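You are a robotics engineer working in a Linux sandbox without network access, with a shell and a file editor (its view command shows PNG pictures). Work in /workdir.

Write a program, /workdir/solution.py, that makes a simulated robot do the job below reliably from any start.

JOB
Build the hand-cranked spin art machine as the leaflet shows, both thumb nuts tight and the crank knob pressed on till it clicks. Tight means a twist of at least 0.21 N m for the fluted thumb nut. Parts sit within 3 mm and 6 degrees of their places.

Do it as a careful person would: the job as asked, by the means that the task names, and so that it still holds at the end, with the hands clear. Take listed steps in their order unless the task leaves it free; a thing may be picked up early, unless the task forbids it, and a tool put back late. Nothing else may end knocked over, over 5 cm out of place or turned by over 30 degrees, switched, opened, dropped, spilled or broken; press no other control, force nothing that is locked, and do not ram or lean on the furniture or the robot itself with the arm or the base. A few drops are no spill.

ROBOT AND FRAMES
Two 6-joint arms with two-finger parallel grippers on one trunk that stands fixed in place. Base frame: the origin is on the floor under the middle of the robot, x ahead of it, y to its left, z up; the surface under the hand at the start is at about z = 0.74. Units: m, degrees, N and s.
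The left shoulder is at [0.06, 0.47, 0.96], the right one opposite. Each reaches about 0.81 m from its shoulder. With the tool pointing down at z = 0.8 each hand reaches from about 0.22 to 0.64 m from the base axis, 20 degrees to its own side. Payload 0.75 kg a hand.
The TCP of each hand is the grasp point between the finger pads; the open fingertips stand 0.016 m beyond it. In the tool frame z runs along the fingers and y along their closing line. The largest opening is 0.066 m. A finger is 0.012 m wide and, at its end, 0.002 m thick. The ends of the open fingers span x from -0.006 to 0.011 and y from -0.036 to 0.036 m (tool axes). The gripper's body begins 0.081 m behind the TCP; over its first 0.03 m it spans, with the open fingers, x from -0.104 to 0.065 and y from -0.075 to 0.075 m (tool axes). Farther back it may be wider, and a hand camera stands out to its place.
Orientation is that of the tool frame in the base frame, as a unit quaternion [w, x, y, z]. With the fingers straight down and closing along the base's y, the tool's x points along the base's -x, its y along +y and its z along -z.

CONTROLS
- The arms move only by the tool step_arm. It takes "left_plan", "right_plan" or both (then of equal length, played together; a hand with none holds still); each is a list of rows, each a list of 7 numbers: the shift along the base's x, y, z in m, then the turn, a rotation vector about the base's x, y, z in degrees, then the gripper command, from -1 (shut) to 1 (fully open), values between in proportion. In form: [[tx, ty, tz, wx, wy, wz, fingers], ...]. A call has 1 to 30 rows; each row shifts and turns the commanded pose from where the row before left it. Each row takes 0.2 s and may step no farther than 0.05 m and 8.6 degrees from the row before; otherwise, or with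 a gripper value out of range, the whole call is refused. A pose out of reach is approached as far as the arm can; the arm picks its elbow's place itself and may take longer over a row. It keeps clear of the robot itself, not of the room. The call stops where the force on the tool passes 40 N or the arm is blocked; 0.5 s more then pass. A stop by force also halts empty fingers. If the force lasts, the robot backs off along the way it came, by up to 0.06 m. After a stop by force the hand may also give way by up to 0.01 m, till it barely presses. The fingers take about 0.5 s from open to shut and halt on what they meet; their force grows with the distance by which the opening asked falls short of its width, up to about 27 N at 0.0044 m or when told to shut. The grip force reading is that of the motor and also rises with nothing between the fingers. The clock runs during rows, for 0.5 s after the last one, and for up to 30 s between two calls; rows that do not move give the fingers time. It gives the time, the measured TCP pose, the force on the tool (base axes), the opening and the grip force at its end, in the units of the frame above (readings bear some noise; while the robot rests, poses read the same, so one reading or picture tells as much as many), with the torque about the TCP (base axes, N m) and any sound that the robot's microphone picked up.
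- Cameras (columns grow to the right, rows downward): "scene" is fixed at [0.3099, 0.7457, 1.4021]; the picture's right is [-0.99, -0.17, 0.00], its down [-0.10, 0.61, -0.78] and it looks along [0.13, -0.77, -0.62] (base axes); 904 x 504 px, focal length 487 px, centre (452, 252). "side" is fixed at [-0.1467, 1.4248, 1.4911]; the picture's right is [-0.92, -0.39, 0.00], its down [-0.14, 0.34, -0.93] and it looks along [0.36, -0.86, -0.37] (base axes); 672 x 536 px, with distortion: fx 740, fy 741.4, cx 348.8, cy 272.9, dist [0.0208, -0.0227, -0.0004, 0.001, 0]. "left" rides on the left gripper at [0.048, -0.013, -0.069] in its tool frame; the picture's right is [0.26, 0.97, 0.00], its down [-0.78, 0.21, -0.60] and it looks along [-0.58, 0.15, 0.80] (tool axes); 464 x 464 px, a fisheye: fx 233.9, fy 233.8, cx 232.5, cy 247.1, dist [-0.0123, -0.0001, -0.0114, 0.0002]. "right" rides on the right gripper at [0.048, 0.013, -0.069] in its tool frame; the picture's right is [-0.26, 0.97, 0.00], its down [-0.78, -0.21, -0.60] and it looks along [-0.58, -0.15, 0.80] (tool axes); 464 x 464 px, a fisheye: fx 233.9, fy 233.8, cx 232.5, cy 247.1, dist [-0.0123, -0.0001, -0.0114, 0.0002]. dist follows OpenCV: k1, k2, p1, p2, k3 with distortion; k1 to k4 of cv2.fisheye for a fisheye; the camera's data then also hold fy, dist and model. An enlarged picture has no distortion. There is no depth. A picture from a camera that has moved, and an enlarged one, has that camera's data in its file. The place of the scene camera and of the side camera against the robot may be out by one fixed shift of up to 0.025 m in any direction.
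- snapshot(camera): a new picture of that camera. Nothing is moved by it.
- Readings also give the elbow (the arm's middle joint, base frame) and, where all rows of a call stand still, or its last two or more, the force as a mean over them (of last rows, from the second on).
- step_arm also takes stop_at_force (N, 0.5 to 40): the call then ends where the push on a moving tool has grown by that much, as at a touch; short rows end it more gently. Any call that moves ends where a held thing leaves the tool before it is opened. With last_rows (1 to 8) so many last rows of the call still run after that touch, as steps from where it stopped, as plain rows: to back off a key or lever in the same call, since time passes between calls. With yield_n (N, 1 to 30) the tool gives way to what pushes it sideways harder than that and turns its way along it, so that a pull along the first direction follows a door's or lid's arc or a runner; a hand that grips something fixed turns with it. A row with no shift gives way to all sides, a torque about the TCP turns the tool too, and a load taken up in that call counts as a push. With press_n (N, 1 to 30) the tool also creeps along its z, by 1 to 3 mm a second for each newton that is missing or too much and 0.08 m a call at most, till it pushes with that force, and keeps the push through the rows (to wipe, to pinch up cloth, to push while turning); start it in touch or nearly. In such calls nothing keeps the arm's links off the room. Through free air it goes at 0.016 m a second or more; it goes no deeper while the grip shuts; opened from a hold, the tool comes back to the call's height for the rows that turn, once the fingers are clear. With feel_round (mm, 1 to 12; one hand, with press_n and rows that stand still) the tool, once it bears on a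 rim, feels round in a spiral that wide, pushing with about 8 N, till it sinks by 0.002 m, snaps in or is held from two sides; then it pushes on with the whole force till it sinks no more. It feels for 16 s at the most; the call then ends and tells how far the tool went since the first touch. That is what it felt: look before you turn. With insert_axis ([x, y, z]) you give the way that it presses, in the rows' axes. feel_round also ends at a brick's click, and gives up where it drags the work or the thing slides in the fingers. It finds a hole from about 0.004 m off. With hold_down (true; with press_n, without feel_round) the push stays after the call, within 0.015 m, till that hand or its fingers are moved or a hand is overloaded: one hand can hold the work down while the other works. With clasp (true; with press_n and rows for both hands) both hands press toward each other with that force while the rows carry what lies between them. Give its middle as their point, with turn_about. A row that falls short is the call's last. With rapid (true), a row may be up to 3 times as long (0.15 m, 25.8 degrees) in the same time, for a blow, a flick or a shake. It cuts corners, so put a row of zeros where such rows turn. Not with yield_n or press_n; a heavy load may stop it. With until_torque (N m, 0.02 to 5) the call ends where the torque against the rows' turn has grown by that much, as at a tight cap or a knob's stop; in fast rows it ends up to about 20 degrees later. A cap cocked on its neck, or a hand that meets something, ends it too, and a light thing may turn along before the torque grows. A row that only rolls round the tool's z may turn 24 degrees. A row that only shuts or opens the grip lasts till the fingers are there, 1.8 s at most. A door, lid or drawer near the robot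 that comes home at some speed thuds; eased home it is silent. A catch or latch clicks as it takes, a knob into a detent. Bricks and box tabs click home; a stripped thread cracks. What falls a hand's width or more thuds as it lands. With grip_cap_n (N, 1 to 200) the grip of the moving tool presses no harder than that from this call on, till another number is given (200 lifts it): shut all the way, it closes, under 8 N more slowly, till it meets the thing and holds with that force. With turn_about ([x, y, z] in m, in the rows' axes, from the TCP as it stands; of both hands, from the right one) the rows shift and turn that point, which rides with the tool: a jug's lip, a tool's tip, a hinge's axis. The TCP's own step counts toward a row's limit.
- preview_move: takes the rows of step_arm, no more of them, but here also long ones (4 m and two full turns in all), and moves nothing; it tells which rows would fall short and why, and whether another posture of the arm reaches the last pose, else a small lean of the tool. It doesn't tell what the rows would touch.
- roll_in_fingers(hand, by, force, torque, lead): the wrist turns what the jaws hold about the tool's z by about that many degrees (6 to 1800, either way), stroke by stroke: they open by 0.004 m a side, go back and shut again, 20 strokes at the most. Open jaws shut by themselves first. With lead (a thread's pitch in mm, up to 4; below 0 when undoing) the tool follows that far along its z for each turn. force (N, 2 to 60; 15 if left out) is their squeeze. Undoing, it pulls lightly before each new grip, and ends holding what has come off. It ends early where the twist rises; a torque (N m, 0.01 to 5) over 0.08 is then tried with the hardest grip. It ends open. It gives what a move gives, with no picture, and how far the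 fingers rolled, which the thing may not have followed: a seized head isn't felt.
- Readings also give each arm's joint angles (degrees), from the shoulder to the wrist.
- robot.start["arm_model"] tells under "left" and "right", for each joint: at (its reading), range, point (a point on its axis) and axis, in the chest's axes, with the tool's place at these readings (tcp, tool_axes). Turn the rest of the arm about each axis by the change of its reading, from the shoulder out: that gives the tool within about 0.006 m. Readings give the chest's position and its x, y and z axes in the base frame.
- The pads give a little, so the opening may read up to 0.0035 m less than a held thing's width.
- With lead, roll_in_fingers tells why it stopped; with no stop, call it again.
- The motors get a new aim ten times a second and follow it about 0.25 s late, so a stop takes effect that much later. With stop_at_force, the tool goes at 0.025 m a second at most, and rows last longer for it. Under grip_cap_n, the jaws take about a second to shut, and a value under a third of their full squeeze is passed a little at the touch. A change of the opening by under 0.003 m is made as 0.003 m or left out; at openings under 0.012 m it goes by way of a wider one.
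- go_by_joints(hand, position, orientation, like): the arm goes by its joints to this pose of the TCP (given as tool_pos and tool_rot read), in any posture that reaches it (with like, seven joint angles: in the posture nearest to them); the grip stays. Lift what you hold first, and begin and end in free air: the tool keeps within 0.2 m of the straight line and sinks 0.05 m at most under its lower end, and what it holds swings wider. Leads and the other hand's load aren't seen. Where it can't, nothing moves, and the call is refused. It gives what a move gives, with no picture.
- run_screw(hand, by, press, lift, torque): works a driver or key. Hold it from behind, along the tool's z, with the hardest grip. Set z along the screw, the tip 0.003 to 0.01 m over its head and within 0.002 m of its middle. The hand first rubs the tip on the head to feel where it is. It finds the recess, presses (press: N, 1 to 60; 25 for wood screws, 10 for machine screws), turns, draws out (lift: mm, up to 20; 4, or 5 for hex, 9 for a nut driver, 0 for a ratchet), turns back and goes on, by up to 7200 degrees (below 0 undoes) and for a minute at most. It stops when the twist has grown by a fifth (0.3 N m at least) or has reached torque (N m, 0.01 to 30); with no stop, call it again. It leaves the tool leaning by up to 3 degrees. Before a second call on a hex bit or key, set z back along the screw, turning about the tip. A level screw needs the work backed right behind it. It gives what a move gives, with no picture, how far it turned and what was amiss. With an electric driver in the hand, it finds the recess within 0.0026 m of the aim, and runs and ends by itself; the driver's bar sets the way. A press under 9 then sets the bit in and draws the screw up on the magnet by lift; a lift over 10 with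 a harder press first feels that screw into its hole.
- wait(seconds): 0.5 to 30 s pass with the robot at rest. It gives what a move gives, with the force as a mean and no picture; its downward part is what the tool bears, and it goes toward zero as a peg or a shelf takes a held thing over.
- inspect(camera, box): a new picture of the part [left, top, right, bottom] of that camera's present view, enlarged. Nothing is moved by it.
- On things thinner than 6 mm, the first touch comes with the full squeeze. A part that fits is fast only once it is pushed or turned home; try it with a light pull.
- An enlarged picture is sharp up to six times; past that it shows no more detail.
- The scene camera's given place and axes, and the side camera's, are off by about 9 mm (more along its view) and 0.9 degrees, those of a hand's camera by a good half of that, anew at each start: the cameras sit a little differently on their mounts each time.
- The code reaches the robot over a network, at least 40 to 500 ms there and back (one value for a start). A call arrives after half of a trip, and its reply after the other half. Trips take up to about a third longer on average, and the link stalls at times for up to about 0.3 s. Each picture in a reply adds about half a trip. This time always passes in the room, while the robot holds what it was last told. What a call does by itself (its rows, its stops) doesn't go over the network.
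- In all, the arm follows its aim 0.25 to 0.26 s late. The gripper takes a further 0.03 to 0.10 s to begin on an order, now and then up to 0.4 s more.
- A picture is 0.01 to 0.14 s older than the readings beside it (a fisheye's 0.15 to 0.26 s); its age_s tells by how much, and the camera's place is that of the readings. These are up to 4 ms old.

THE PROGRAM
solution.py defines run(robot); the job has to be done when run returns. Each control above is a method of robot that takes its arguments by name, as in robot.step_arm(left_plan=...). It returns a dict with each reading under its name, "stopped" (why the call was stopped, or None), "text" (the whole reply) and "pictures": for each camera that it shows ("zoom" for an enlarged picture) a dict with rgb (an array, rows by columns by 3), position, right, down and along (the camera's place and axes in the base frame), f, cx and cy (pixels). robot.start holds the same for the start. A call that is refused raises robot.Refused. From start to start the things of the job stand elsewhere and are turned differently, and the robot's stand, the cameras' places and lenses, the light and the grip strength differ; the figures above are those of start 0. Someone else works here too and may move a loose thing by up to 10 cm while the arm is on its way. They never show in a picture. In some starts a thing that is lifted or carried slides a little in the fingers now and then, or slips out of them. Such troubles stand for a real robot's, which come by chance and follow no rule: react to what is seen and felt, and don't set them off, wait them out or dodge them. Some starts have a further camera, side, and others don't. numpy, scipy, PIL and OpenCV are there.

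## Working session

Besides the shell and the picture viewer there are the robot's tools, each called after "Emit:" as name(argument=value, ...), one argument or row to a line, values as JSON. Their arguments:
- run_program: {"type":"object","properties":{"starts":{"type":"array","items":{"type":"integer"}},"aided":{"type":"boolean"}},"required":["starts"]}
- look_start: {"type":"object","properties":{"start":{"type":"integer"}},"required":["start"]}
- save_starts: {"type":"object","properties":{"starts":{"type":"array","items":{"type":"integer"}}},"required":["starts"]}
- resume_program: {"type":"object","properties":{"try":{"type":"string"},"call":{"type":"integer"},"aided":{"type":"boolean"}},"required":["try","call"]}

Start 0 reads:
t: 0.0
left_tool_pos: [0.3332, 0.116, 1.0492]
left_tool_rot: [-0.005, 0.002, 1.0, 0.006]
left_force: [0.8, -0.7, 1.0]
left_moment: [0.09, -0.01, -0.02]
left_opening: 0.066
left_grip_force: 0.1
left_joint angles: [52.3, 18.4, 0.0, 67.2, 0.1, 95.3, 52.0]
left_elbow: [0.152, 0.3501, 1.226]
right_tool_pos: [0.3144, -0.1614, 1.0915]
right_tool_rot: [-0.004, -0.003, 1.0, -0.005]
right_force: [-0.7, -0.4, -0.9]
right_moment: [0.01, -0.01, 0.0]
right_opening: 0.066
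right_grip_force: 0.2
right_joint angles: [50.5, 9.1, 0.0, 72.5, 0.0, 99.3, 50.2]
right_elbow: [0.1269, -0.388, 1.247]
chest position: [-0.0, 0.0002, 0.96]
chest axes: [[1.0, 0.0, 0.0], [0.0, 1.0, 0.0], [0.0, 0.0, 1.0]]
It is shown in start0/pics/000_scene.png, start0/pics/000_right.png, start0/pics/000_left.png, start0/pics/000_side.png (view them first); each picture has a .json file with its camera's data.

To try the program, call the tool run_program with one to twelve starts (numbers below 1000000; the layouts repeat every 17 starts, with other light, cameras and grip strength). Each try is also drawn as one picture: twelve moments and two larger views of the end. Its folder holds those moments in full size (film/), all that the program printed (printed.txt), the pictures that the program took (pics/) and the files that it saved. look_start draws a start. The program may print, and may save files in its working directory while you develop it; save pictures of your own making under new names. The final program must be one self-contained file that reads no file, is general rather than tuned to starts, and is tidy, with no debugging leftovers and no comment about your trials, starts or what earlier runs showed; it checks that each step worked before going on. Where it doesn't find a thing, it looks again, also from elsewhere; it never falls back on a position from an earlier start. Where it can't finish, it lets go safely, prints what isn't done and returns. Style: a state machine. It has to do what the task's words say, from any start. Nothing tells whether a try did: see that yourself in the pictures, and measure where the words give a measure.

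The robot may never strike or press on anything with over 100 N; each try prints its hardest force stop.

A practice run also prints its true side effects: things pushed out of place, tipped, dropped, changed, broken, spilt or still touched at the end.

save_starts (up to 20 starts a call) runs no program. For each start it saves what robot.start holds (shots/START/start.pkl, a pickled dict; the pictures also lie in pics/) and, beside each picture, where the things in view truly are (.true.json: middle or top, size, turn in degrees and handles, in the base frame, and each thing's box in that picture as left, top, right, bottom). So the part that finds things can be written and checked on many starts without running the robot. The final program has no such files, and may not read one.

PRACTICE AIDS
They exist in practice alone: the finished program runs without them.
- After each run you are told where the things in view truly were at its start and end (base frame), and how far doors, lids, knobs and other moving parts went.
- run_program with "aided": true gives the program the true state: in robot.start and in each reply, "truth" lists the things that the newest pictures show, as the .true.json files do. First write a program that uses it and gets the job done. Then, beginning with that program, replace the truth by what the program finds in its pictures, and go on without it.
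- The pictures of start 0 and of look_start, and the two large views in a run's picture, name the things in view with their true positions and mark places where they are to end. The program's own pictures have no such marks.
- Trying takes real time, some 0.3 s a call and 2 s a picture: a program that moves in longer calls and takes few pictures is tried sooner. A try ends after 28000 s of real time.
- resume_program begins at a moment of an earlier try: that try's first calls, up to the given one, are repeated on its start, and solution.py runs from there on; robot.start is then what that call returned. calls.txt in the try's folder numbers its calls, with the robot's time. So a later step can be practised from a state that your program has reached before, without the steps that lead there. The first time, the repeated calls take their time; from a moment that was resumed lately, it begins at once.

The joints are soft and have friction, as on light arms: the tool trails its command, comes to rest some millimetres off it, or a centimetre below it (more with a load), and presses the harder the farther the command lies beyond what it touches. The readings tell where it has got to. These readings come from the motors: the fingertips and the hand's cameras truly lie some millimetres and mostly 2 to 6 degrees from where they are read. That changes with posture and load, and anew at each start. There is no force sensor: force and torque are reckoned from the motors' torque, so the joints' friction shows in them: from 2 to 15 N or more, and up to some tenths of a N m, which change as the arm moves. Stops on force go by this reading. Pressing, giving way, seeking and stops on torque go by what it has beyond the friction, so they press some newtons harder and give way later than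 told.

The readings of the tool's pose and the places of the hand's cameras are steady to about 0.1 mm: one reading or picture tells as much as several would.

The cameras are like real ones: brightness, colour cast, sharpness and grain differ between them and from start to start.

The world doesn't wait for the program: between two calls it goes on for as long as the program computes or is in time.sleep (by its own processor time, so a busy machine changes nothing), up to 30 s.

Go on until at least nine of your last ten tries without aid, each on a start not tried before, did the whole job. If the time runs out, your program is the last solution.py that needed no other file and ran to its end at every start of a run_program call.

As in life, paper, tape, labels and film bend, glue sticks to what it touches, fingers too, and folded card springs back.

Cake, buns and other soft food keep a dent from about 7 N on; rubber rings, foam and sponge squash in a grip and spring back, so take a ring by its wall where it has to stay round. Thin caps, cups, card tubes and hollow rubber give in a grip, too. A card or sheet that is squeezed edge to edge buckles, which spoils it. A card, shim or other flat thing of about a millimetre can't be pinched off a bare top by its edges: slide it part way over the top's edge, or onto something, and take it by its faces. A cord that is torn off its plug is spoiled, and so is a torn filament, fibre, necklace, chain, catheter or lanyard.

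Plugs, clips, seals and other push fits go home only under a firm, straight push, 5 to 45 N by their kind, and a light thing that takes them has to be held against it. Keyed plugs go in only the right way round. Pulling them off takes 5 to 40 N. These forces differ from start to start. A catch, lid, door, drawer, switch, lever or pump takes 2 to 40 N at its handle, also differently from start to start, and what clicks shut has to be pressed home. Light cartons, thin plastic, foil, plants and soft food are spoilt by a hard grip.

```bash
cd /workdir; ls -laR . | head -50; for f in start0/pics/*.json; do echo $f; cat $f; echo; done; nproc; free -g; python3 -c "import cv2, scipy, numpy; print(cv2.__version__, scipy.__version__, numpy.__version__)"
```

```text
.:
total 16
drwxr-xr-x  4 agent agent 4096 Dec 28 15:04 .
drwxr-xr-x 22 root  root  4096 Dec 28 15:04 ..
drwxr-xr-x  2 agent agent 4096 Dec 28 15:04 pics
drwxr-xr-x  3 agent agent 4096 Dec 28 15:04 start0

./pics:
total 8
drwxr-xr-x 2 agent agent 4096 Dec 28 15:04 .
drwxr-xr-x 4 agent agent 4096 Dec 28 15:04 ..

./start0:
total 12
drwxr-xr-x 3 agent agent 4096 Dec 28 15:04 .
drwxr-xr-x 4 agent agent 4096 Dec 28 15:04 ..
drwxr-xr-x 2 agent agent 4096 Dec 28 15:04 pics

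./start0/pics:
total 1792
drwxr-xr-x 2 agent agent   4096 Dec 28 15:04 .
drwxr-xr-x 3 agent agent   4096 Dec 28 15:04 ..
-rw-r--r-- 1 agent agent    276 Jan  1  1970 000_left.json
-rw-r--r-- 1 agent agent 307401 Jan  1  1970 000_left.png
-rw-r--r-- 1 agent agent    279 Jan  1  1970 000_right.json
-rw-r--r-- 1 agent agent 325895 Jan  1  1970 000_right.png
-rw-r--r-- 1 agent agent    198 Jan  1  1970 000_scene.json
-rw-r--r-- 1 agent agent 592812 Jan  1  1970 000_scene.png
-rw-r--r-- 1 agent agent    278 Jan  1  1970 000_side.json
-rw-r--r-- 1 agent agent 576912 Jan  1  1970 000_side.png
start0/pics/000_left.json
{"position": [0.2874, 0.1027, 1.1183], "right": [-0.2522, 0.9675, 0.0141], "down": [0.7836, 0.1957, 0.5896], "along": [0.5678, 0.1598, -0.8075], "f": 233.9, "cx": 232.5, "cy": 247.1, "fy": 233.8, "dist": [-0.0123, -0.0001, -0.0114, 0.0002], "model": "fisheye", "age_s": 0.216}
start0/pics/000_right.json
{"position": [0.2677, -0.1467, 1.1611], "right": [0.2515, 0.9677, -0.0135], "down": [0.7825, -0.1951, 0.5912], "along": [0.5695, -0.1592, -0.8064], "f": 233.9, "cx": 232.5, "cy": 247.1, "fy": 233.8, "dist": [-0.0123, -0.0001, -0.0114, 0.0002], "model": "fisheye", "age_s": 0.191}
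start0/pics/000_scene.json
{"position": [0.3099, 0.7457, 1.4021], "right": [-0.9863, -0.165, 0.0], "down": [-0.1023, 0.6114, -0.7847], "along": [0.1295, -0.7739, -0.6199], "f": 486.8, "cx": 452.0, "cy": 252.0, "age_s": 0.032}
start0/pics/000_side.json
{"position": [-0.1467, 1.4248, 1.4911], "right": [-0.9205, -0.3908, 0.0], "down": [-0.1443, 0.3399, -0.9293], "along": [0.3631, -0.8555, -0.3692], "f": 740.0, "cx": 348.8, "cy": 272.9, "fy": 741.4, "dist": [0.0208, -0.0227, -0.0004, 0.001, 0], "model": "radial", "age_s": 0.081}
2
               total        used        free      shared  buff/cache   available
Mem:               3           0           3           0           0           3
Swap:              0           0           0
4.12.0 1.16.1 2.3.5
```

View /workdir/start0/pics/000_scene.png

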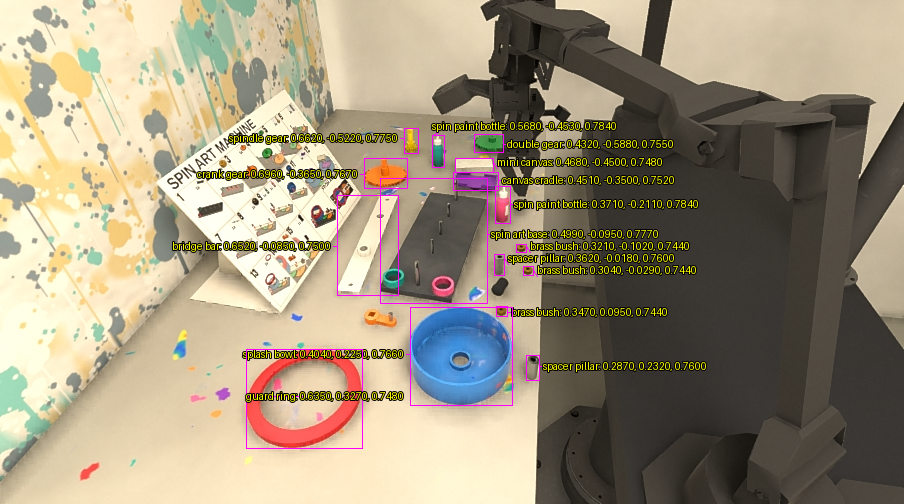

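View /workdir/start0/pics/000_right.png

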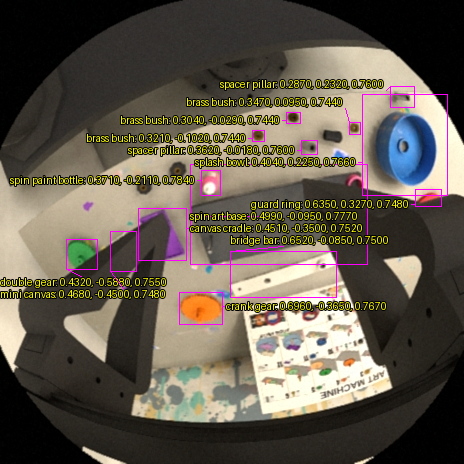

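View /workdir/start0/pics/000_left.png

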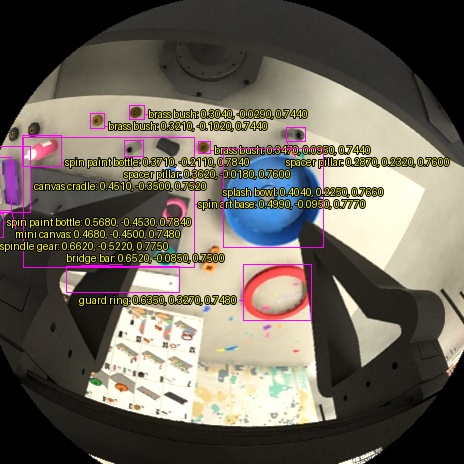

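View /workdir/start0/pics/000_side.png

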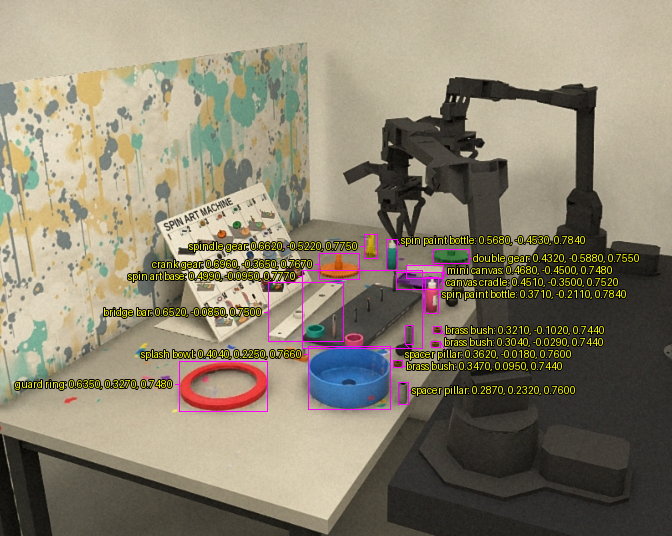

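Emit:
save_starts(
  starts=[0,1,2,3,4,5,6,7,8,9,10,11,12,13,14,15,16],
)

```text
shots/0: start.pkl, pics/000_scene.true.json, pics/000_right.true.json, pics/000_left.true.json, pics/000_side.true.json
shots/1: start.pkl, pics/000_scene.true.json, pics/000_right.true.json, pics/000_left.true.json, pics/000_side.true.json
shots/2: start.pkl, pics/000_scene.true.json, pics/000_right.true.json, pics/000_left.true.json, pics/000_side.true.json
shots/3: start.pkl, pics/000_scene.true.json, pics/000_right.true.json, pics/000_left.true.json, pics/000_side.true.json
shots/4: start.pkl, pics/000_scene.true.json, pics/000_right.true.json, pics/000_left.true.json, pics/000_side.true.json
shots/5: start.pkl, pics/000_scene.true.json, pics/000_right.true.json, pics/000_left.true.json, pics/000_side.true.json
shots/6: start.pkl, pics/000_scene.true.json, pics/000_right.true.json, pics/000_left.true.json, pics/000_side.true.json
shots/7: start.pkl, pics/000_scene.true.json, pics/000_right.true.json, pics/000_left.true.json, pics/000_side.true.json
shots/8: start.pkl, pics/000_scene.true.json, pics/000_right.true.json, pics/000_left.true.json, pics/000_side.true.json
shots/9: start.pkl, pics/000_scene.true.json, pics/000_right.true.json, pics/000_left.true.json, pics/000_side.true.json
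shots/10: start.pkl, pics/000_scene.true.json, pics/000_right.true.json, pics/000_left.true.json, pics/000_side.true.json
shots/11: start.pkl, pics/000_scene.true.json, pics/000_right.true.json, pics/000_left.true.json, pics/000_side.true.json
shots/12: start.pkl, pics/000_scene.true.json, pics/000_right.true.json, pics/000_left.true.json, pics/000_side.true.json
shots/13: start.pkl, pics/000_scene.true.json, pics/000_right.true.json, pics/000_left.true.json, pics/000_side.true.json
shots/14: start.pkl, pics/000_scene.true.json, pics/000_right.true.json, pics/000_left.true.json, pics/000_side.true.json
shots/15: start.pkl, pics/000_scene.true.json, pics/000_right.true.json, pics/000_left.true.json, pics/000_side.true.json
shots/16: start.pkl, pics/000_scene.true.json, pics/000_right.true.json, pics/000_left.true.json, pics/000_side.true.json
```

```bash
cd /workdir; ls shots/0 shots/0/pics; cat shots/0/pics/000_scene.true.json; echo; python3 -c "
import pickle
s=pickle.load(open('shots/0/start.pkl','rb'))
for k,v in s.items():
    if k!='pictures': print(k, v)
print({k:{a:(b if a!='rgb' else b.shape) for a,b in v.items()} for k,v in s['pictures'].items()})
"
```

```text
shots/0:
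pics
start.pkl

shots/0/pics:
000_left.json
000_left.png
000_left.true.json
000_right.json
000_right.png
000_right.true.json
000_scene.json
000_scene.png
000_scene.true.json
000_side.json
000_side.png
000_side.true.json
{"time_s": 0.0, "things": [{"name": "spin art base", "centre": [0.499, -0.095, 0.777], "size": [0.36, 0.144, 0.075], "yaw": -95.0, "tilt": 0, "foot_top_z": [0.74, 0.815], "box": [380, 178, 487, 303]}, {"name": "brass bush", "centre": [0.304, -0.029, 0.744], "size": [0.02, 0.019, 0.008], "yaw": -99.0, "tilt": 0, "foot_top_z": [0.74, 0.748], "box": [523, 266, 533, 275]}, {"name": "brass bush", "centre": [0.347, 0.095, 0.744], "size": [0.02, 0.019, 0.008], "yaw": -156.0, "tilt": 0, "foot_top_z": [0.74, 0.748], "box": [496, 306, 507, 316]}, {"name": "brass bush", "centre": [0.321, -0.102, 0.744], "size": [0.02, 0.019, 0.008], "yaw": -44.0, "tilt": 0, "foot_top_z": [0.74, 0.748], "box": [516, 244, 526, 252]}, {"name": "crank gear", "centre": [0.696, -0.365, 0.767], "size": [0.115, 0.115, 0.054], "yaw": -102.0, "tilt": 0, "foot_top_z": [0.74, 0.794], "box": [364, 158, 407, 188]}, {"name": "double gear", "centre": [0.432, -0.588, 0.755], "size": [0.105, 0.105, 0.031], "yaw": 72.0, "tilt": 0, "foot_top_z": [0.74, 0.771], "box": [474, 134, 503, 152]}, {"name": "spindle gear", "centre": [0.662, -0.522, 0.775], "size": [0.04, 0.04, 0.07], "yaw": 147.0, "tilt": 0, "foot_top_z": [0.74, 0.81], "box": [404, 128, 418, 153]}, {"name": "spacer pillar", "centre": [0.287, 0.232, 0.76], "size": [0.018, 0.017, 0.041], "yaw": 5.0, "tilt": 0, "foot_top_z": [0.74, 0.781], "box": [526, 355, 539, 380]}, {"name": "spacer pillar", "centre": [0.362, -0.018, 0.76], "size": [0.018, 0.017, 0.041], "yaw": -44.0, "tilt": 0, "foot_top_z": [0.74, 0.781], "box": [494, 254, 504, 275]}, {"name":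 "bridge bar", "centre": [0.652, -0.085, 0.75], "size": [0.352, 0.045, 0.02], "yaw": -88.0, "tilt": 0, "foot_top_z": [0.74, 0.76], "box": [337, 195, 398, 295]}, {"name": "spin paint bottle", "centre": [0.371, -0.211, 0.784], "size": [0.03, 0.03, 0.088], "yaw": -78.0, "tilt": 0, "foot_top_z": [0.74, 0.828], "box": [495, 186, 510, 223]}, {"name": "spin paint bottle", "centre": [0.568, -0.453, 0.784], "size": [0.03, 0.03, 0.088], "yaw": -5.0, "tilt": 0, "foot_top_z": [0.74, 0.828], "box": [432, 135, 444, 167]}, {"name": "splash bowl", "centre": [0.404, 0.225, 0.766], "size": [0.164, 0.164, 0.052], "yaw": -90.0, "tilt": 0, "foot_top_z": [0.74, 0.792], "box": [410, 307, 512, 405]}, {"name": "canvas cradle", "centre": [0.451, -0.35, 0.752], "size": [0.11, 0.058, 0.024], "yaw": -1.0, "tilt": 0, "foot_top_z": [0.74, 0.764], "box": [453, 172, 498, 190]}, {"name": "mini canvas", "centre": [0.468, -0.45, 0.748], "size": [0.1, 0.05, 0.016], "yaw": -168.0, "tilt": 0, "foot_top_z": [0.74, 0.756], "box": [455, 158, 493, 172]}, {"name": "guard ring", "centre": [0.635, 0.327, 0.748], "size": [0.174, 0.174, 0.016], "yaw": -168.0, "tilt": 0, "foot_top_z": [0.74, 0.756], "box": [246, 349, 362, 448]}]}
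stopped None
text t: 0.0
left_tool_pos: [0.3332, 0.116, 1.0492]
left_tool_rot: [-0.005, 0.002, 1.0, 0.006]
left_force: [0.8, -0.7, 1.0]
left_moment: [0.09, -0.01, -0.02]
left_opening: 0.066
left_grip_force: 0.1
left_joint angles: [52.3, 18.4, 0.0, 67.2, 0.1, 95.3, 52.0]
left_elbow: [0.152, 0.3501, 1.226]
right_tool_pos: [0.3144, -0.1614, 1.0915]
right_tool_rot: [-0.004, -0.003, 1.0, -0.005]
right_force: [-0.7, -0.4, -0.9]
right_moment: [0.01, -0.01, 0.0]
right_opening: 0.066
right_grip_force: 0.2
right_joint angles: [50.5, 9.1, 0.0, 72.5, 0.0, 99.3, 50.2]
right_elbow: [0.1269, -0.388, 1.247]
chest position: [-0.0, 0.0002, 0.96]
chest axes: [[1.0, 0.0, 0.0], [0.0, 1.0, 0.0], [0.0, 0.0, 1.0]]
t 0.0
left_tool_pos [0.3332, 0.116, 1.0492]
left_tool_rot [-0.005, 0.002, 1.0, 0.006]
left_force [0.8, -0.7, 1.0]
left_moment [0.09, -0.01, -0.02]
left_opening 0.066
left_grip_force 0.1
left_joint angles [52.3, 18.4, 0.0, 67.2, 0.1, 95.3, 52.0]
left_elbow [0.152, 0.3501, 1.226]
right_tool_pos [0.3144, -0.1614, 1.0915]
right_tool_rot [-0.004, -0.003, 1.0, -0.005]
right_force [-0.7, -0.4, -0.9]
right_moment [0.01, -0.01, 0.0]
right_opening 0.066
right_grip_force 0.2
right_joint angles [50.5, 9.1, 0.0, 72.5, 0.0, 99.3, 50.2]
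right_elbow [0.1269, -0.388, 1.247]
chest position [-0.0, 0.0002, 0.96]
chest axes [[1.0, 0.0, 0.0], [0.0, 1.0, 0.0], [0.0, 0.0, 1.0]]
arm_model {'left': {'at': [52.32, 18.38, 0.01, 67.24, 0.12, 95.32, 52.05], 'range': [[-175.0, 175.0], [-104.0, 70.0], [0.0, 0.0], [2.0, 178.0], [-175.0, 175.0], [-105.0, 126.0], [-175.0, 175.0]], 'point': [[0.06, 0.47, -0.048], [0.06, 0.47, 0.0], [0.06, 0.47, 0.0], [0.1524, 0.3504, 0.2659], [0.2743, 0.1926, 0.2812], [0.3352, 0.1137, 0.2888], [0.334, 0.1149, 0.1841]], 'axis': [[0.0, 0.0, -1.0], [0.7914, 0.6113, 0.0], [0.0, 0.0, 0.0], [0.7914, 0.6113, 0.0], [-0.6095, 0.7891, -0.0763], [0.7915, 0.6111, -0.0021], [0.0117, -0.0116, 0.9999]], 'slides': [False, False, False, False, False, False, False], 'tcp': [0.333, 0.116, 0.0891], 'tool_axes': [[-0.9999, 0.004, 0.0109], [0.0041, 0.9999, 0.0116], [-0.0109, 0.0116, -0.9999]]}, 'right': {'at': [50.5, 9.07, 0.0, 72.47, 0.01, 99.3, 50.2], 'range': [[-175.0, 175.0], [-104.0, 70.0], [0.0, 0.0], [2.0, 178.0], [-175.0, 175.0], [-105.0, 126.0], [-175.0, 175.0]], 'point': [[0.06, -0.47, -0.0481], [0.06, -0.47, 0.0], [0.06, -0.47, 0.0], [0.1275, -0.3881, 0.2869], [0.2533, -0.2355, 0.3163], [0.3162, -0.1592, 0.331], [0.3153, -0.1604, 0.2263]], 'axis': [[0.0, 0.0, 1.0], [-0.7716, 0.6361, 0.0], [0.0, 0.0, 0.0], [-0.7716, 0.6361, 0.0], [0.6292, 0.7632, 0.1472], [-0.7716, 0.6361, 0.0002], [-0.0094, -0.0111, -0.9999]], 'slides': [False, False, False, False, False, False, False], 'tcp': [0.3144, -0.1614, 0.1313], 'tool_axes': [[-1.0, -0.0044, 0.0086], [-0.0045, 0.9999, -0.011], [-0.0086, -0.0111, -0.9999]]}}
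{'scene': {'position': array([0.3099, 0.7457, 1.4021]), 'right': array([-0.9863, -0.165 ,  0.    ]), 'down': array([-0.1023,  0.6114, -0.7847]), 'along': array([ 0.1295, -0.7739, -0.6199]), 'f': 486.8, 'cx': 452.0, 'cy': 252.0, 'age_s': 0.032, 'rgb': (504, 904, 3)}, 'right': {'position': array([ 0.2677, -0.1467,  1.1611]), 'right': array([ 0.2515,  0.9677, -0.0135]), 'down': array([ 0.7825, -0.1951,  0.5912]), 'along': array([ 0.5695, -0.1592, -0.8064]), 'f': 233.9, 'cx': 232.5, 'cy': 247.1, 'fy': 233.8, 'dist': array([-0.0123, -0.0001, -0.0114,  0.0002]), 'model': 'fisheye', 'age_s': 0.191, 'rgb': (464, 464, 3)}, 'left': {'position': array([0.2874, 0.1027, 1.1183]), 'right': array([-0.2522,  0.9675,  0.0141]), 'down': array([0.7836, 0.1957, 0.5896]), 'along': array([ 0.5678,  0.1598, -0.8075]), 'f': 233.9, 'cx': 232.5, 'cy': 247.1, 'fy': 233.8, 'dist': array([-0.0123, -0.0001, -0.0114,  0.0002]), 'model': 'fisheye', 'age_s': 0.216, 'rgb': (464, 464, 3)}, 'side': {'position': array([-0.1467,  1.4248,  1.4911]), 'right': array([-0.9205, -0.3908,  0.    ]), 'down': array([-0.1443,  0.3399, -0.9293]), 'along': array([ 0.3631, -0.8555, -0.3692]), 'f': 740.0, 'cx': 348.8, 'cy': 272.9, 'fy': 741.4, 'dist': array([ 0.0208, -0.0227, -0.0004,  0.001 ,  0.    ]), 'model': 'radial', 'age_s': 0.081, 'rgb': (536, 672, 3)}}
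```

```bash
cd /workdir; cat > solution.py <<'E'
import numpy as np
from PIL import Image
def run(robot):
    def z(cam, box, name):
        r = robot.inspect(camera=cam, box=box)
        p = r['pictures']['zoom']
        print(name, p['rgb'].shape, {k:v for k,v in p.items() if k!='rgb'}, list(r.keys()), r['text'][:300])
        Image.fromarray(p['rgb']).save(name+'.png')
    z('scene',[150,80,380,320],'leaf_scene')
    z('right',[235,285,405,420],'leaf_right')
    z('scene',[330,160,550,340],'base_scene')
    z('right',[120,100,380,230],'parts_right')
E
```

```text
(no output)
```

Emit:
run_program(
  starts=[0],
  aided=true,
)

```text
start 0: the program ran to its end; ended at 2 s after 4 calls; force stops 0; side effects: none; picture: runs/002_start0/film.png
truly, at the start (base frame, m): spin art base middle [0.499, -0.095, 0.777], turned -95.0 degrees; brass bush middle [0.304, -0.029, 0.744], turned -99.0 degrees; brass bush middle [0.347, 0.095, 0.744], turned -156.0 degrees; brass bush middle [0.321, -0.102, 0.744], turned -44.0 degrees; crank gear middle [0.696, -0.365, 0.767], turned -102.0 degrees; double gear middle [0.432, -0.588, 0.755], turned 72.0 degrees; spindle gear middle [0.662, -0.522, 0.775], turned 147.0 degrees; spacer pillar middle [0.287, 0.232, 0.76], turned 5.0 degrees; spacer pillar middle [0.362, -0.018, 0.76], turned -44.0 degrees; bridge bar middle [0.652, -0.085, 0.75], turned -88.0 degrees; spin paint bottle middle [0.371, -0.211, 0.784], turned -78.0 degrees; spin paint bottle middle [0.568, -0.453, 0.784], turned -5.0 degrees; splash bowl middle [0.404, 0.225, 0.766], turned -90.0 degrees; canvas cradle middle [0.451, -0.35, 0.752], turned -1.0 degrees; mini canvas middle [0.468, -0.45, 0.748], turned -168.0 degrees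; guard ring middle [0.635, 0.327, 0.748], turned -168.0 degrees
truly, at the end (base frame, m): spin art base middle [0.499, -0.095, 0.777], turned -95.0 degrees; brass bush middle [0.304, -0.029, 0.744], turned -99.0 degrees; brass bush middle [0.347, 0.095, 0.744], turned -156.0 degrees; brass bush middle [0.321, -0.102, 0.744], turned -44.0 degrees; crank gear middle [0.696, -0.365, 0.767], turned -102.0 degrees; double gear middle [0.432, -0.588, 0.755], turned 72.0 degrees; spindle gear middle [0.662, -0.522, 0.775], turned 147.0 degrees; spacer pillar middle [0.287, 0.232, 0.76], turned 5.0 degrees; spacer pillar middle [0.362, -0.018, 0.76], turned -44.0 degrees; bridge bar middle [0.652, -0.085, 0.75], turned -88.0 degrees; spin paint bottle middle [0.371, -0.211, 0.784], turned -78.0 degrees; spin paint bottle middle [0.568, -0.453, 0.784], turned -5.0 degrees; splash bowl middle [0.404, 0.225, 0.766], turned -90.0 degrees; canvas cradle middle [0.451, -0.35, 0.752], turned -1.0 degrees; mini canvas middle [0.468, -0.45, 0.748], turned -168.0 degrees; guard ring middle [0.635, 0.327, 0.748], turned -168.0 degrees
leaf_scene (504, 904, 3) {'position': array([0.3099, 0.7457, 1.4021]), 'right': array([-0.9863, -0.165 ,  0.    ]), 'down': array([-0.1023,  0.6114, -0.7847]), 'along': array([ 0.1295, -0.7739, -0.6199]), 'f': 1022.2, 'cx': 844.7, 'cy': 361.2, 'age_s': 0.059} ['stopped', 'text', '2.10 times; it has an f, cx and cy of its own', 'truth', 'pictures'] 2.10 times; it has an f, cx and cy of its own
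leaf_right (464, 464, 3) {'position': array([ 0.268 , -0.1469,  1.161 ]), 'right': array([ 0.2518,  0.9676, -0.0147]), 'down': array([ 0.781 , -0.1942,  0.5936]), 'along': array([ 0.5716, -0.161 , -0.8046]), 'f': 355.0, 'cx': -4.0, 'cy': -31.8, 'age_s': 0.198} ['stopped', 'text', '1.52 times; it has an f, cx and cy of its own', 'truth', 'pictures'] 1.52 times; it has an f, cx and cy of its own
base_scene (504, 904, 3) {'position': array([0.3099, 0.7457, 1.4021]), 'right': array([-0.9863, -0.165 ,  0.    ]), 'down': array([-0.1023,  0.6114, -0.7847]), 'along': array([ 0.1295, -0.7739, -0.6199]), 'f': 1363.0, 'cx': 485.6, 'cy': 257.6, 'age_s': 0.052} ['stopped', 'text', '2.80 times; it has an f, cx and cy of its own', 'truth', 'pictures'] 2.80 times; it has an f, cx and cy of its own
parts_right (464, 464, 3) {'position': array([ 0.268 , -0.1469,  1.1611]), 'right': array([ 0.2518,  0.9676, -0.0146]), 'down': array([ 0.7809, -0.1942,  0.5937]), 'along': array([ 0.5717, -0.1609, -0.8046]), 'f': 303.6, 'cx': 189.9, 'cy': 379.6, 'age_s': 0.201} ['stopped', 'text', '1.30 times; it has an f, cx and cy of its own', 'truth', 'pictures'] 1.30 times; it has an f, cx and cy of its own
```

```bash
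cd /workdir; ls -R runs | head -50; cat runs/002_start0/calls.txt
```

```text
runs:
002_start0

runs/002_start0:
base_scene.png
calls.txt
film
film.png
leaf_right.png
leaf_scene.png
parts_right.png
pics
printed.txt
solution.py

runs/002_start0/film:
00_0s.png
01_0s.png
02_0s.png
03_0s.png
04_0s.png
05_0s.png
06_2s.png
07_2s.png
08_2s.png
09_2s.png
10_2s.png
11_2s.png

runs/002_start0/pics:
000_left.json
000_left.png
000_right.json
000_right.png
000_scene.json
000_scene.png
000_side.json
000_side.png
001_zoom.json
001_zoom.png
002_zoom.json
002_zoom.png
003_zoom.json
003_zoom.png
004_zoom.json
004_zoom.png
1 0.2 s inspect
2 0.7 s inspect
3 1.2 s inspect
4 1.8 s inspect
```

View /workdir/runs/002_start0/leaf_scene.png

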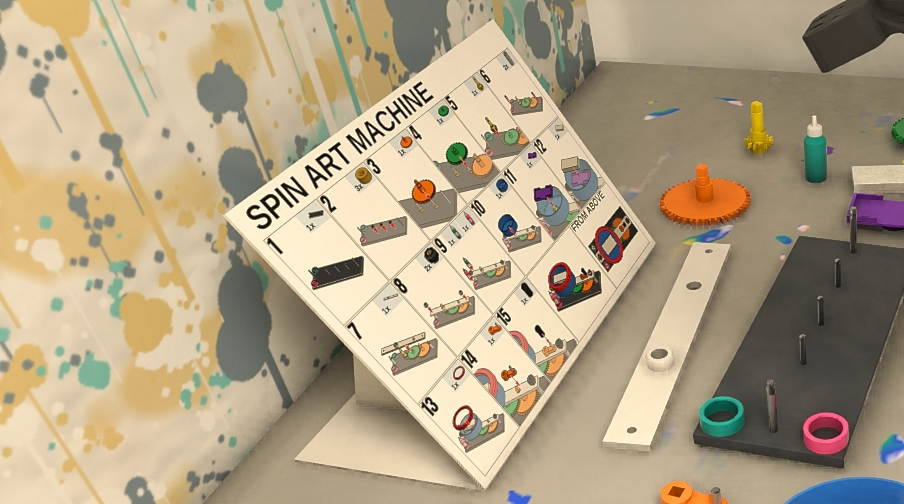

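View /workdir/runs/002_start0/base_scene.png

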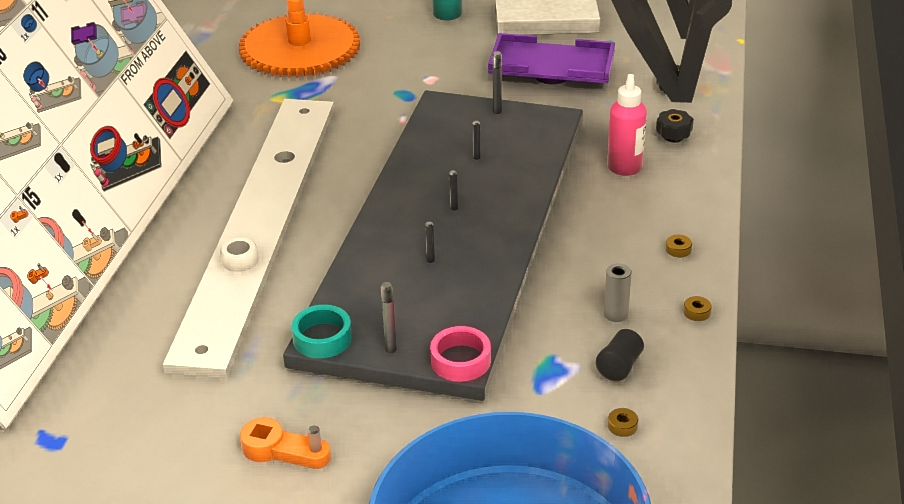

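```bash
cd /workdir; cat > solution.py <<'E'
import numpy as np, pickle
from PIL import Image
def run(robot):
    out=[]
    def z(cam, box, name):
        r = robot.inspect(camera=cam, box=box)
        p = r['pictures']['zoom']
        out.append(p)
    r=robot.step_arm(right_plan=[[0.024,0.011,-0.006,0,-2,0,1]]*10, left_plan=[[0,0.02,0,0,0,0,1]]*10)
    print(r['text']); print(r['pictures'].keys())
    p=r['pictures']['right']
    Image.fromarray(p['rgb']).save('full.png')
    for x in range(120,380,52):
        for y in range(130,340,52):
            z('right',[x,y,x+60,y+60],'')
    pickle.dump(out,open('z.pkl','wb'))
E
python3 - <<'E'
import json,glob
for s in range(17):
    T={}
    for f in glob.glob(f'/workdir/shots/{s}/pics/*.true.json'):
        for t in json.load(open(f))['things']:
            T[(t['name'],tuple(t['centre']))]=t
    print(s, '; '.join(f"{k[0]} {k[1][0]:.2f},{k[1][1]:.2f} {t['yaw']:.0f}"+(f" tilt{t['tilt']}" if t['tilt'] else '') for k,t in sorted(T.items())), set(t['foot_top_z'][0] for t in T.values()))
    if s<3: print({k[0]:t['size'] for k,t in T.items()})
E
```

```text
0 brass bush 0.30,-0.03 -99; brass bush 0.32,-0.10 -44; brass bush 0.35,0.10 -156; bridge bar 0.65,-0.09 -88; canvas cradle 0.45,-0.35 -1; crank gear 0.70,-0.36 -102; double gear 0.43,-0.59 72; guard ring 0.64,0.33 -168; mini canvas 0.47,-0.45 -168; spacer pillar 0.29,0.23 5; spacer pillar 0.36,-0.02 -44; spin art base 0.50,-0.10 -95; spin paint bottle 0.37,-0.21 -78; spin paint bottle 0.57,-0.45 -5; spindle gear 0.66,-0.52 147; splash bowl 0.40,0.23 -90 {0.74}
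{'spin art base': [0.36, 0.144, 0.075], 'brass bush': [0.02, 0.019, 0.008], 'crank gear': [0.115, 0.115, 0.054], 'double gear': [0.105, 0.105, 0.031], 'spindle gear': [0.04, 0.04, 0.07], 'spacer pillar': [0.018, 0.017, 0.041], 'bridge bar': [0.352, 0.045, 0.02], 'spin paint bottle': [0.03, 0.03, 0.088], 'splash bowl': [0.164, 0.164, 0.052], 'canvas cradle': [0.11, 0.058, 0.024], 'mini canvas': [0.1, 0.05, 0.016], 'guard ring': [0.174, 0.174, 0.016]}
1 brass bush 0.24,0.21 22; brass bush 0.26,-0.03 -64; brass bush 0.28,0.18 -76; bridge bar 0.58,0.01 -86; canvas cradle 0.37,-0.26 -6; crank gear 0.55,-0.27 -89; double gear 0.37,-0.46 32; guard ring 0.62,0.42 -110; mini canvas 0.29,-0.34 -2; spacer pillar 0.26,-0.15 1; spacer pillar 0.27,0.10 73; spin art base 0.42,0.03 -92; spin paint bottle 0.28,-0.24 12; spin paint bottle 0.45,-0.33 86; spindle gear 0.59,-0.41 -146; splash bowl 0.34,0.35 -168 {0.74}
{'spin art base': [0.36, 0.144, 0.075], 'brass bush': [0.02, 0.019, 0.008], 'crank gear': [0.115, 0.115, 0.054], 'double gear': [0.105, 0.105, 0.031], 'spindle gear': [0.04, 0.04, 0.07], 'spacer pillar': [0.018, 0.017, 0.041], 'bridge bar': [0.352, 0.045, 0.02], 'spin paint bottle': [0.03, 0.03, 0.088], 'splash bowl': [0.164, 0.164, 0.052], 'canvas cradle': [0.11, 0.058, 0.024], 'mini canvas': [0.1, 0.05, 0.016], 'guard ring': [0.174, 0.174, 0.016]}
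2 brass bush 0.21,0.18 171; brass bush 0.21,-0.06 123; brass bush 0.23,0.08 -126; bridge bar 0.54,-0.04 -91; canvas cradle 0.39,-0.33 -93; crank gear 0.51,-0.33 -80; double gear 0.51,-0.48 -71; guard ring 0.57,0.39 150; mini canvas 0.25,-0.40 170; spacer pillar 0.28,0.19 179; spacer pillar 0.28,-0.05 -151; spin art base 0.38,-0.05 -90; spin paint bottle 0.25,-0.48 -38; spin paint bottle 0.27,-0.12 -137; spindle gear 0.38,-0.57 80; splash bowl 0.30,0.33 -174 {0.74}
{'spin art base': [0.36, 0.144, 0.075], 'brass bush': [0.02, 0.019, 0.008], 'crank gear': [0.115, 0.115, 0.054], 'double gear': [0.105, 0.105, 0.031], 'spindle gear': [0.04, 0.04, 0.07], 'spacer pillar': [0.018, 0.017, 0.041], 'bridge bar': [0.352, 0.045, 0.02], 'spin paint bottle': [0.03, 0.03, 0.088], 'splash bowl': [0.164, 0.164, 0.052], 'canvas cradle': [0.11, 0.058, 0.024], 'mini canvas': [0.1, 0.05, 0.016], 'guard ring': [0.174, 0.174, 0.016]}
3 brass bush 0.30,0.09 154; brass bush 0.33,-0.24 -37; brass bush 0.34,-0.04 -119; bridge bar 0.61,-0.06 -92; canvas cradle 0.45,-0.31 3; crank gear 0.60,-0.31 -88; double gear 0.67,-0.48 -177; guard ring 0.68,0.38 -78; mini canvas 0.36,-0.47 104; spacer pillar 0.32,0.20 38; spacer pillar 0.37,0.11 36; spin art base 0.48,-0.02 -92; spin paint bottle 0.35,-0.35 -122; spin paint bottle 0.48,-0.40 -179; spindle gear 0.52,-0.55 -31; splash bowl 0.42,0.36 175 {0.74}
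4 brass bush 0.27,-0.07 -172; brass bush 0.33,-0.08 -162; brass bush 0.33,0.02 27; bridge bar 0.57,-0.06 -89; canvas cradle 0.67,-0.35 -106; crank gear 0.53,-0.32 -90; double gear 0.45,-0.45 -90; guard ring 0.57,0.31 -179; mini canvas 0.32,-0.47 34; spacer pillar 0.28,0.05 -40; spacer pillar 0.34,0.12 36; spin art base 0.45,-0.06 -91; spin paint bottle 0.30,-0.28 -133; spin paint bottle 0.55,-0.56 -173; spindle gear 0.56,-0.43 -128; splash bowl 0.34,0.30 -77 {0.74}
5 brass bush 0.35,-0.18 -168; brass bush 0.35,0.01 89; brass bush 0.39,0.23 -23; bridge bar 0.61,-0.01 -90; canvas cradle 0.47,-0.27 3; crank gear 0.62,-0.28 -74; double gear 0.48,-0.50 85; guard ring 0.71,0.39 94; mini canvas 0.37,-0.36 11; spacer pillar 0.29,-0.29 117; spacer pillar 0.31,0.02 -116; spin art base 0.47,-0.01 -88; spin paint bottle 0.34,-0.28 103; spin paint bottle 0.60,-0.42 25; spindle gear 0.38,-0.51 -138; splash bowl 0.41,0.38 -73 {0.74}
6 brass bush 0.31,-0.15 85; brass bush 0.34,0.16 28; brass bush 0.36,0.03 -99; bridge bar 0.59,0.03 -90; canvas cradle 0.49,-0.28 -110; crank gear 0.64,-0.29 -115; double gear 0.45,-0.51 133; guard ring 0.58,0.39 72; mini canvas 0.35,-0.35 -17; spacer pillar 0.32,-0.28 86; spacer pillar 0.38,0.09 125; spin art base 0.48,0.00 -90; spin paint bottle 0.31,-0.48 81; spin paint bottle 0.60,-0.47 -69; spindle gear 0.71,-0.42 168; splash bowl 0.37,0.38 -180 {0.74}
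7 brass bush 0.21,0.13 -62; brass bush 0.25,-0.05 -134; brass bush 0.31,0.34 -177; bridge bar 0.52,0.10 94; canvas cradle 0.63,-0.24 95; crank gear 0.48,-0.17 -91; double gear 0.40,-0.29 -90; guard ring 0.52,0.46 -95; mini canvas 0.25,-0.34 6; spacer pillar 0.24,0.18 33; spacer pillar 0.27,-0.14 22; spin art base 0.36,0.09 -87; spin paint bottle 0.27,-0.19 -31; spin paint bottle 0.54,-0.33 114; spindle gear 0.41,-0.44 -108; splash bowl 0.29,0.50 4 {0.74}
8 brass bush 0.24,-0.20 -176; brass bush 0.25,-0.12 -31; brass bush 0.26,-0.07 -55; bridge bar 0.52,-0.09 -90; canvas cradle 0.38,-0.34 -4; crank gear 0.53,-0.40 -90; double gear 0.52,-0.57 -145; guard ring 0.59,0.33 -158; mini canvas 0.32,-0.45 13; spacer pillar 0.28,0.07 1; spacer pillar 0.29,-0.01 82; spin art base 0.40,-0.11 -90; spin paint bottle 0.23,-0.33 159; spin paint bottle 0.27,-0.27 94; spindle gear 0.42,-0.45 -176; splash bowl 0.31,0.28 -90 {0.74}
9 brass bush 0.20,0.18 -174; brass bush 0.25,0.24 98; brass bush 0.27,-0.07 -90; bridge bar 0.54,-0.06 -84; canvas cradle 0.34,-0.30 3; crank gear 0.54,-0.38 7; double gear 0.40,-0.45 -90; guard ring 0.68,0.31 3; mini canvas 0.24,-0.45 115; spacer pillar 0.26,-0.17 13; spacer pillar 0.26,0.05 -85; spin art base 0.39,-0.07 -89; spin paint bottle 0.38,-0.57 121; spin paint bottle 0.43,-0.34 -171; spindle gear 0.52,-0.53 -69; splash bowl 0.30,0.37 164 {0.74}
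10 brass bush 0.21,0.02 12; brass bush 0.21,-0.05 11; brass bush 0.36,0.19 -90; bridge bar 0.52,-0.05 -88; canvas cradle 0.35,-0.29 10; crank gear 0.68,-0.32 -161; double gear 0.47,-0.43 -88; guard ring 0.55,0.36 111; mini canvas 0.31,-0.52 -15; spacer pillar 0.24,0.06 169; spacer pillar 0.27,-0.06 -21; spin art base 0.40,-0.05 -91; spin paint bottle 0.23,-0.33 31; spin paint bottle 0.37,-0.44 40; spindle gear 0.61,-0.45 -153; splash bowl 0.32,0.37 10 {0.74}
11 brass bush 0.21,0.08 -7; brass bush 0.27,0.07 -125; brass bush 0.28,0.20 15; bridge bar 0.54,0.05 -89; canvas cradle 0.36,-0.51 21; crank gear 0.55,-0.23 -84; double gear 0.40,-0.32 -89; guard ring 0.56,0.43 66; mini canvas 0.28,-0.34 44; spacer pillar 0.23,0.02 27; spacer pillar 0.35,-0.23 -146; spin art base 0.38,0.05 -90; spin paint bottle 0.23,-0.48 -9; spin paint bottle 0.56,-0.41 140; spindle gear 0.48,-0.41 108; splash bowl 0.33,0.38 -87 {0.74}
12 brass bush 0.23,-0.12 -171; brass bush 0.23,0.13 123; brass bush 0.26,0.06 -163; bridge bar 0.52,-0.03 -90; canvas cradle 0.34,-0.25 -7; crank gear 0.49,-0.28 -90; double gear 0.46,-0.43 -74; guard ring 0.66,0.28 94; mini canvas 0.31,-0.52 158; spacer pillar 0.19,-0.12 -95; spacer pillar 0.58,-0.06 -178; spin art base 0.38,0.00 -90; spin paint bottle 0.24,-0.24 93; spin paint bottle 0.34,-0.34 -20; spindle gear 0.59,-0.46 98; splash bowl 0.39,0.36 -103 {0.74}
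13 brass bush 0.25,-0.14 -164; brass bush 0.27,0.06 173; brass bush 0.33,0.17 -174; bridge bar 0.59,-0.01 -85; canvas cradle 0.40,-0.25 18; crank gear 0.56,-0.27 -96; double gear 0.45,-0.49 -178; guard ring 0.60,0.42 -154; mini canvas 0.42,-0.39 169; spacer pillar 0.28,-0.25 -152; spacer pillar 0.28,-0.31 -53; spin art base 0.43,0.00 -90; spin paint bottle 0.31,-0.45 166; spin paint bottle 0.32,-0.14 -141; spindle gear 0.62,-0.41 144; splash bowl 0.34,0.36 -38 {0.74}
14 brass bush 0.29,0.16 -110; brass bush 0.29,-0.15 168; brass bush 0.35,0.14 94; bridge bar 0.57,-0.14 -91; canvas cradle 0.39,-0.35 0; crank gear 0.56,-0.43 176; double gear 0.44,-0.65 -19; guard ring 0.68,0.29 170; mini canvas 0.29,-0.46 86; spacer pillar 0.33,0.07 137; spacer pillar 0.36,-0.46 56; spin art base 0.43,-0.11 -92; spin paint bottle 0.29,-0.60 -47; spin paint bottle 0.55,-0.55 -77; spindle gear 0.70,-0.44 24; splash bowl 0.40,0.30 30 {0.74}
15 brass bush 0.24,0.19 -169; brass bush 0.28,-0.21 -5; brass bush 0.30,0.21 102; bridge bar 0.57,-0.00 -87; canvas cradle 0.41,-0.26 5; crank gear 0.57,-0.30 -91; double gear 0.51,-0.51 68; guard ring 0.63,0.40 15; mini canvas 0.39,-0.34 7; spacer pillar 0.24,0.05 -53; spacer pillar 0.28,-0.08 6; spin art base 0.42,-0.01 -88; spin paint bottle 0.31,-0.44 -1; spin paint bottle 0.39,-0.44 176; spindle gear 0.63,-0.41 24; splash bowl 0.35,0.33 -90 {0.74}
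16 brass bush 0.30,-0.15 26; brass bush 0.35,0.04 -59; brass bush 0.67,0.08 71; bridge bar 0.60,0.04 -87; canvas cradle 0.44,-0.18 -1; crank gear 0.64,-0.24 -4; double gear 0.49,-0.32 -103; guard ring 0.64,0.40 -81; mini canvas 0.48,-0.48 0; spacer pillar 0.31,-0.02 -2; spacer pillar 0.35,-0.09 -27; spin art base 0.48,0.05 -90; spin paint bottle 0.32,-0.43 -27; spin paint bottle 0.35,-0.21 -8; spindle gear 0.63,-0.39 -162; splash bowl 0.41,0.41 -95 {0.74}
```

Emit:
run_program(
  starts=[0],
  aided=true,
)

```text
start 0: the program crashed; ended at 2 s after 1 calls; force stops 0; side effects: none; picture: runs/003_start0/film.png
truly, at the start (base frame, m): spin art base middle [0.499, -0.095, 0.777], turned -95.0 degrees; brass bush middle [0.304, -0.029, 0.744], turned -99.0 degrees; brass bush middle [0.347, 0.095, 0.744], turned -156.0 degrees; brass bush middle [0.321, -0.102, 0.744], turned -44.0 degrees; crank gear middle [0.696, -0.365, 0.767], turned -102.0 degrees; double gear middle [0.432, -0.588, 0.755], turned 72.0 degrees; spindle gear middle [0.662, -0.522, 0.775], turned 147.0 degrees; spacer pillar middle [0.287, 0.232, 0.76], turned 5.0 degrees; spacer pillar middle [0.362, -0.018, 0.76], turned -44.0 degrees; bridge bar middle [0.652, -0.085, 0.75], turned -88.0 degrees; spin paint bottle middle [0.371, -0.211, 0.784], turned -78.0 degrees; spin paint bottle middle [0.568, -0.453, 0.784], turned -5.0 degrees; splash bowl middle [0.404, 0.225, 0.766], turned -90.0 degrees; canvas cradle middle [0.451, -0.35, 0.752], turned -1.0 degrees; mini canvas middle [0.468, -0.45, 0.748], turned -168.0 degrees; guard ring middle [0.635, 0.327, 0.748], turned -168.0 degrees
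truly, at the end (base frame, m): spin art base middle [0.499, -0.095, 0.777], turned -95.0 degrees; brass bush middle [0.304, -0.029, 0.744], turned -99.0 degrees; brass bush middle [0.347, 0.095, 0.744], turned -156.0 degrees; brass bush middle [0.321, -0.102, 0.744], turned -44.0 degrees; crank gear middle [0.696, -0.365, 0.767], turned -102.0 degrees; double gear middle [0.432, -0.588, 0.755], turned 72.0 degrees; spindle gear middle [0.662, -0.522, 0.775], turned 147.0 degrees; spacer pillar middle [0.287, 0.232, 0.76], turned 5.0 degrees; spacer pillar middle [0.362, -0.018, 0.76], turned -44.0 degrees; bridge bar middle [0.652, -0.085, 0.75], turned -88.0 degrees; spin paint bottle middle [0.371, -0.211, 0.784], turned -78.0 degrees; spin paint bottle middle [0.568, -0.453, 0.784], turned -5.0 degrees; splash bowl middle [0.404, 0.225, 0.766], turned -90.0 degrees; canvas cradle middle [0.451, -0.35, 0.752], turned -1.0 degrees; mini canvas middle [0.468, -0.45, 0.748], turned -168.0 degrees; guard ring middle [0.635, 0.327, 0.748], turned -168.0 degrees
t: 2.1
left_tool_pos: [0.3347, 0.2553, 1.049]
left_tool_rot: [-0.01, 0.001, 1.0, 0.007]
left_force: [9.1, -8.1, 4.8]
left_moment: [0.25, 0.17, 0.01]
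left_opening: 0.066
left_grip_force: 0.0
left_joint angles: [38.0, -1.1, 0.0, 93.5, 0.1, 89.0, 37.8]
left_elbow: [0.1021, 0.437, 1.2611]
right_tool_pos: [0.4767, -0.0856, 1.0531]
right_tool_rot: [0.115, -0.004, 0.993, 0.003]
right_force: [-4.8, -4.7, -0.7]
right_moment: [0.25, -0.14, 0.08]
right_opening: 0.066
right_grip_force: 0.0
right_joint angles: [45.9, 49.2, 0.0, 13.7, -9.6, 107.3, 41.8]
right_elbow: [0.2451, -0.2789, 1.1111]
right hand out of reach, approached as far as the arm can: row 7 (row 7: the arm is stretched; short by 0.005 m and 0.0 degrees)
left joints allow a turn about the tool's z of: [210.0, -130.0]
right joints allow a turn about the tool's z of: [130.0, -210.0]
chest position: [-0.0, 0.0002, 0.96]
chest axes: [[1.0, 0.0, 0.0], [0.0, 1.0, 0.0], [0.0, 0.0, 1.0]]
dict_keys([])
Traceback (most recent call last):
  File "solution.py", line 11, in run
    p=r['pictures']['right']
      ~~~~~~~~~~~~~^^^^^^^^^
KeyError: 'right'
```

```bash
cd /workdir; cat > solution.py <<'E'
import numpy as np, pickle
from PIL import Image
def run(robot):
    out=[]
    def z(cam, box, name):
        r = robot.inspect(camera=cam, box=box)
        p = r['pictures']['zoom']
        out.append(p)
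    r=robot.step_arm(right_plan=[[0.024,0.008,-0.012,0,-3,0,1]]*10, left_plan=[[0,0.02,0,0,0,0,1]]*10)
    print(r['text'])
    r=robot.snapshot(camera='right')
    p=r['pictures']['right']
    print(r['text'], r.keys())
    Image.fromarray(p['rgb']).save('full.png')
    for x in range(130,380,50):
        for y in range(100,300,50):
            z('right',[x,y,x+60,y+60],'')
    pickle.dump(out,open('z.pkl','wb'))
E
```

```text
(no output)
```

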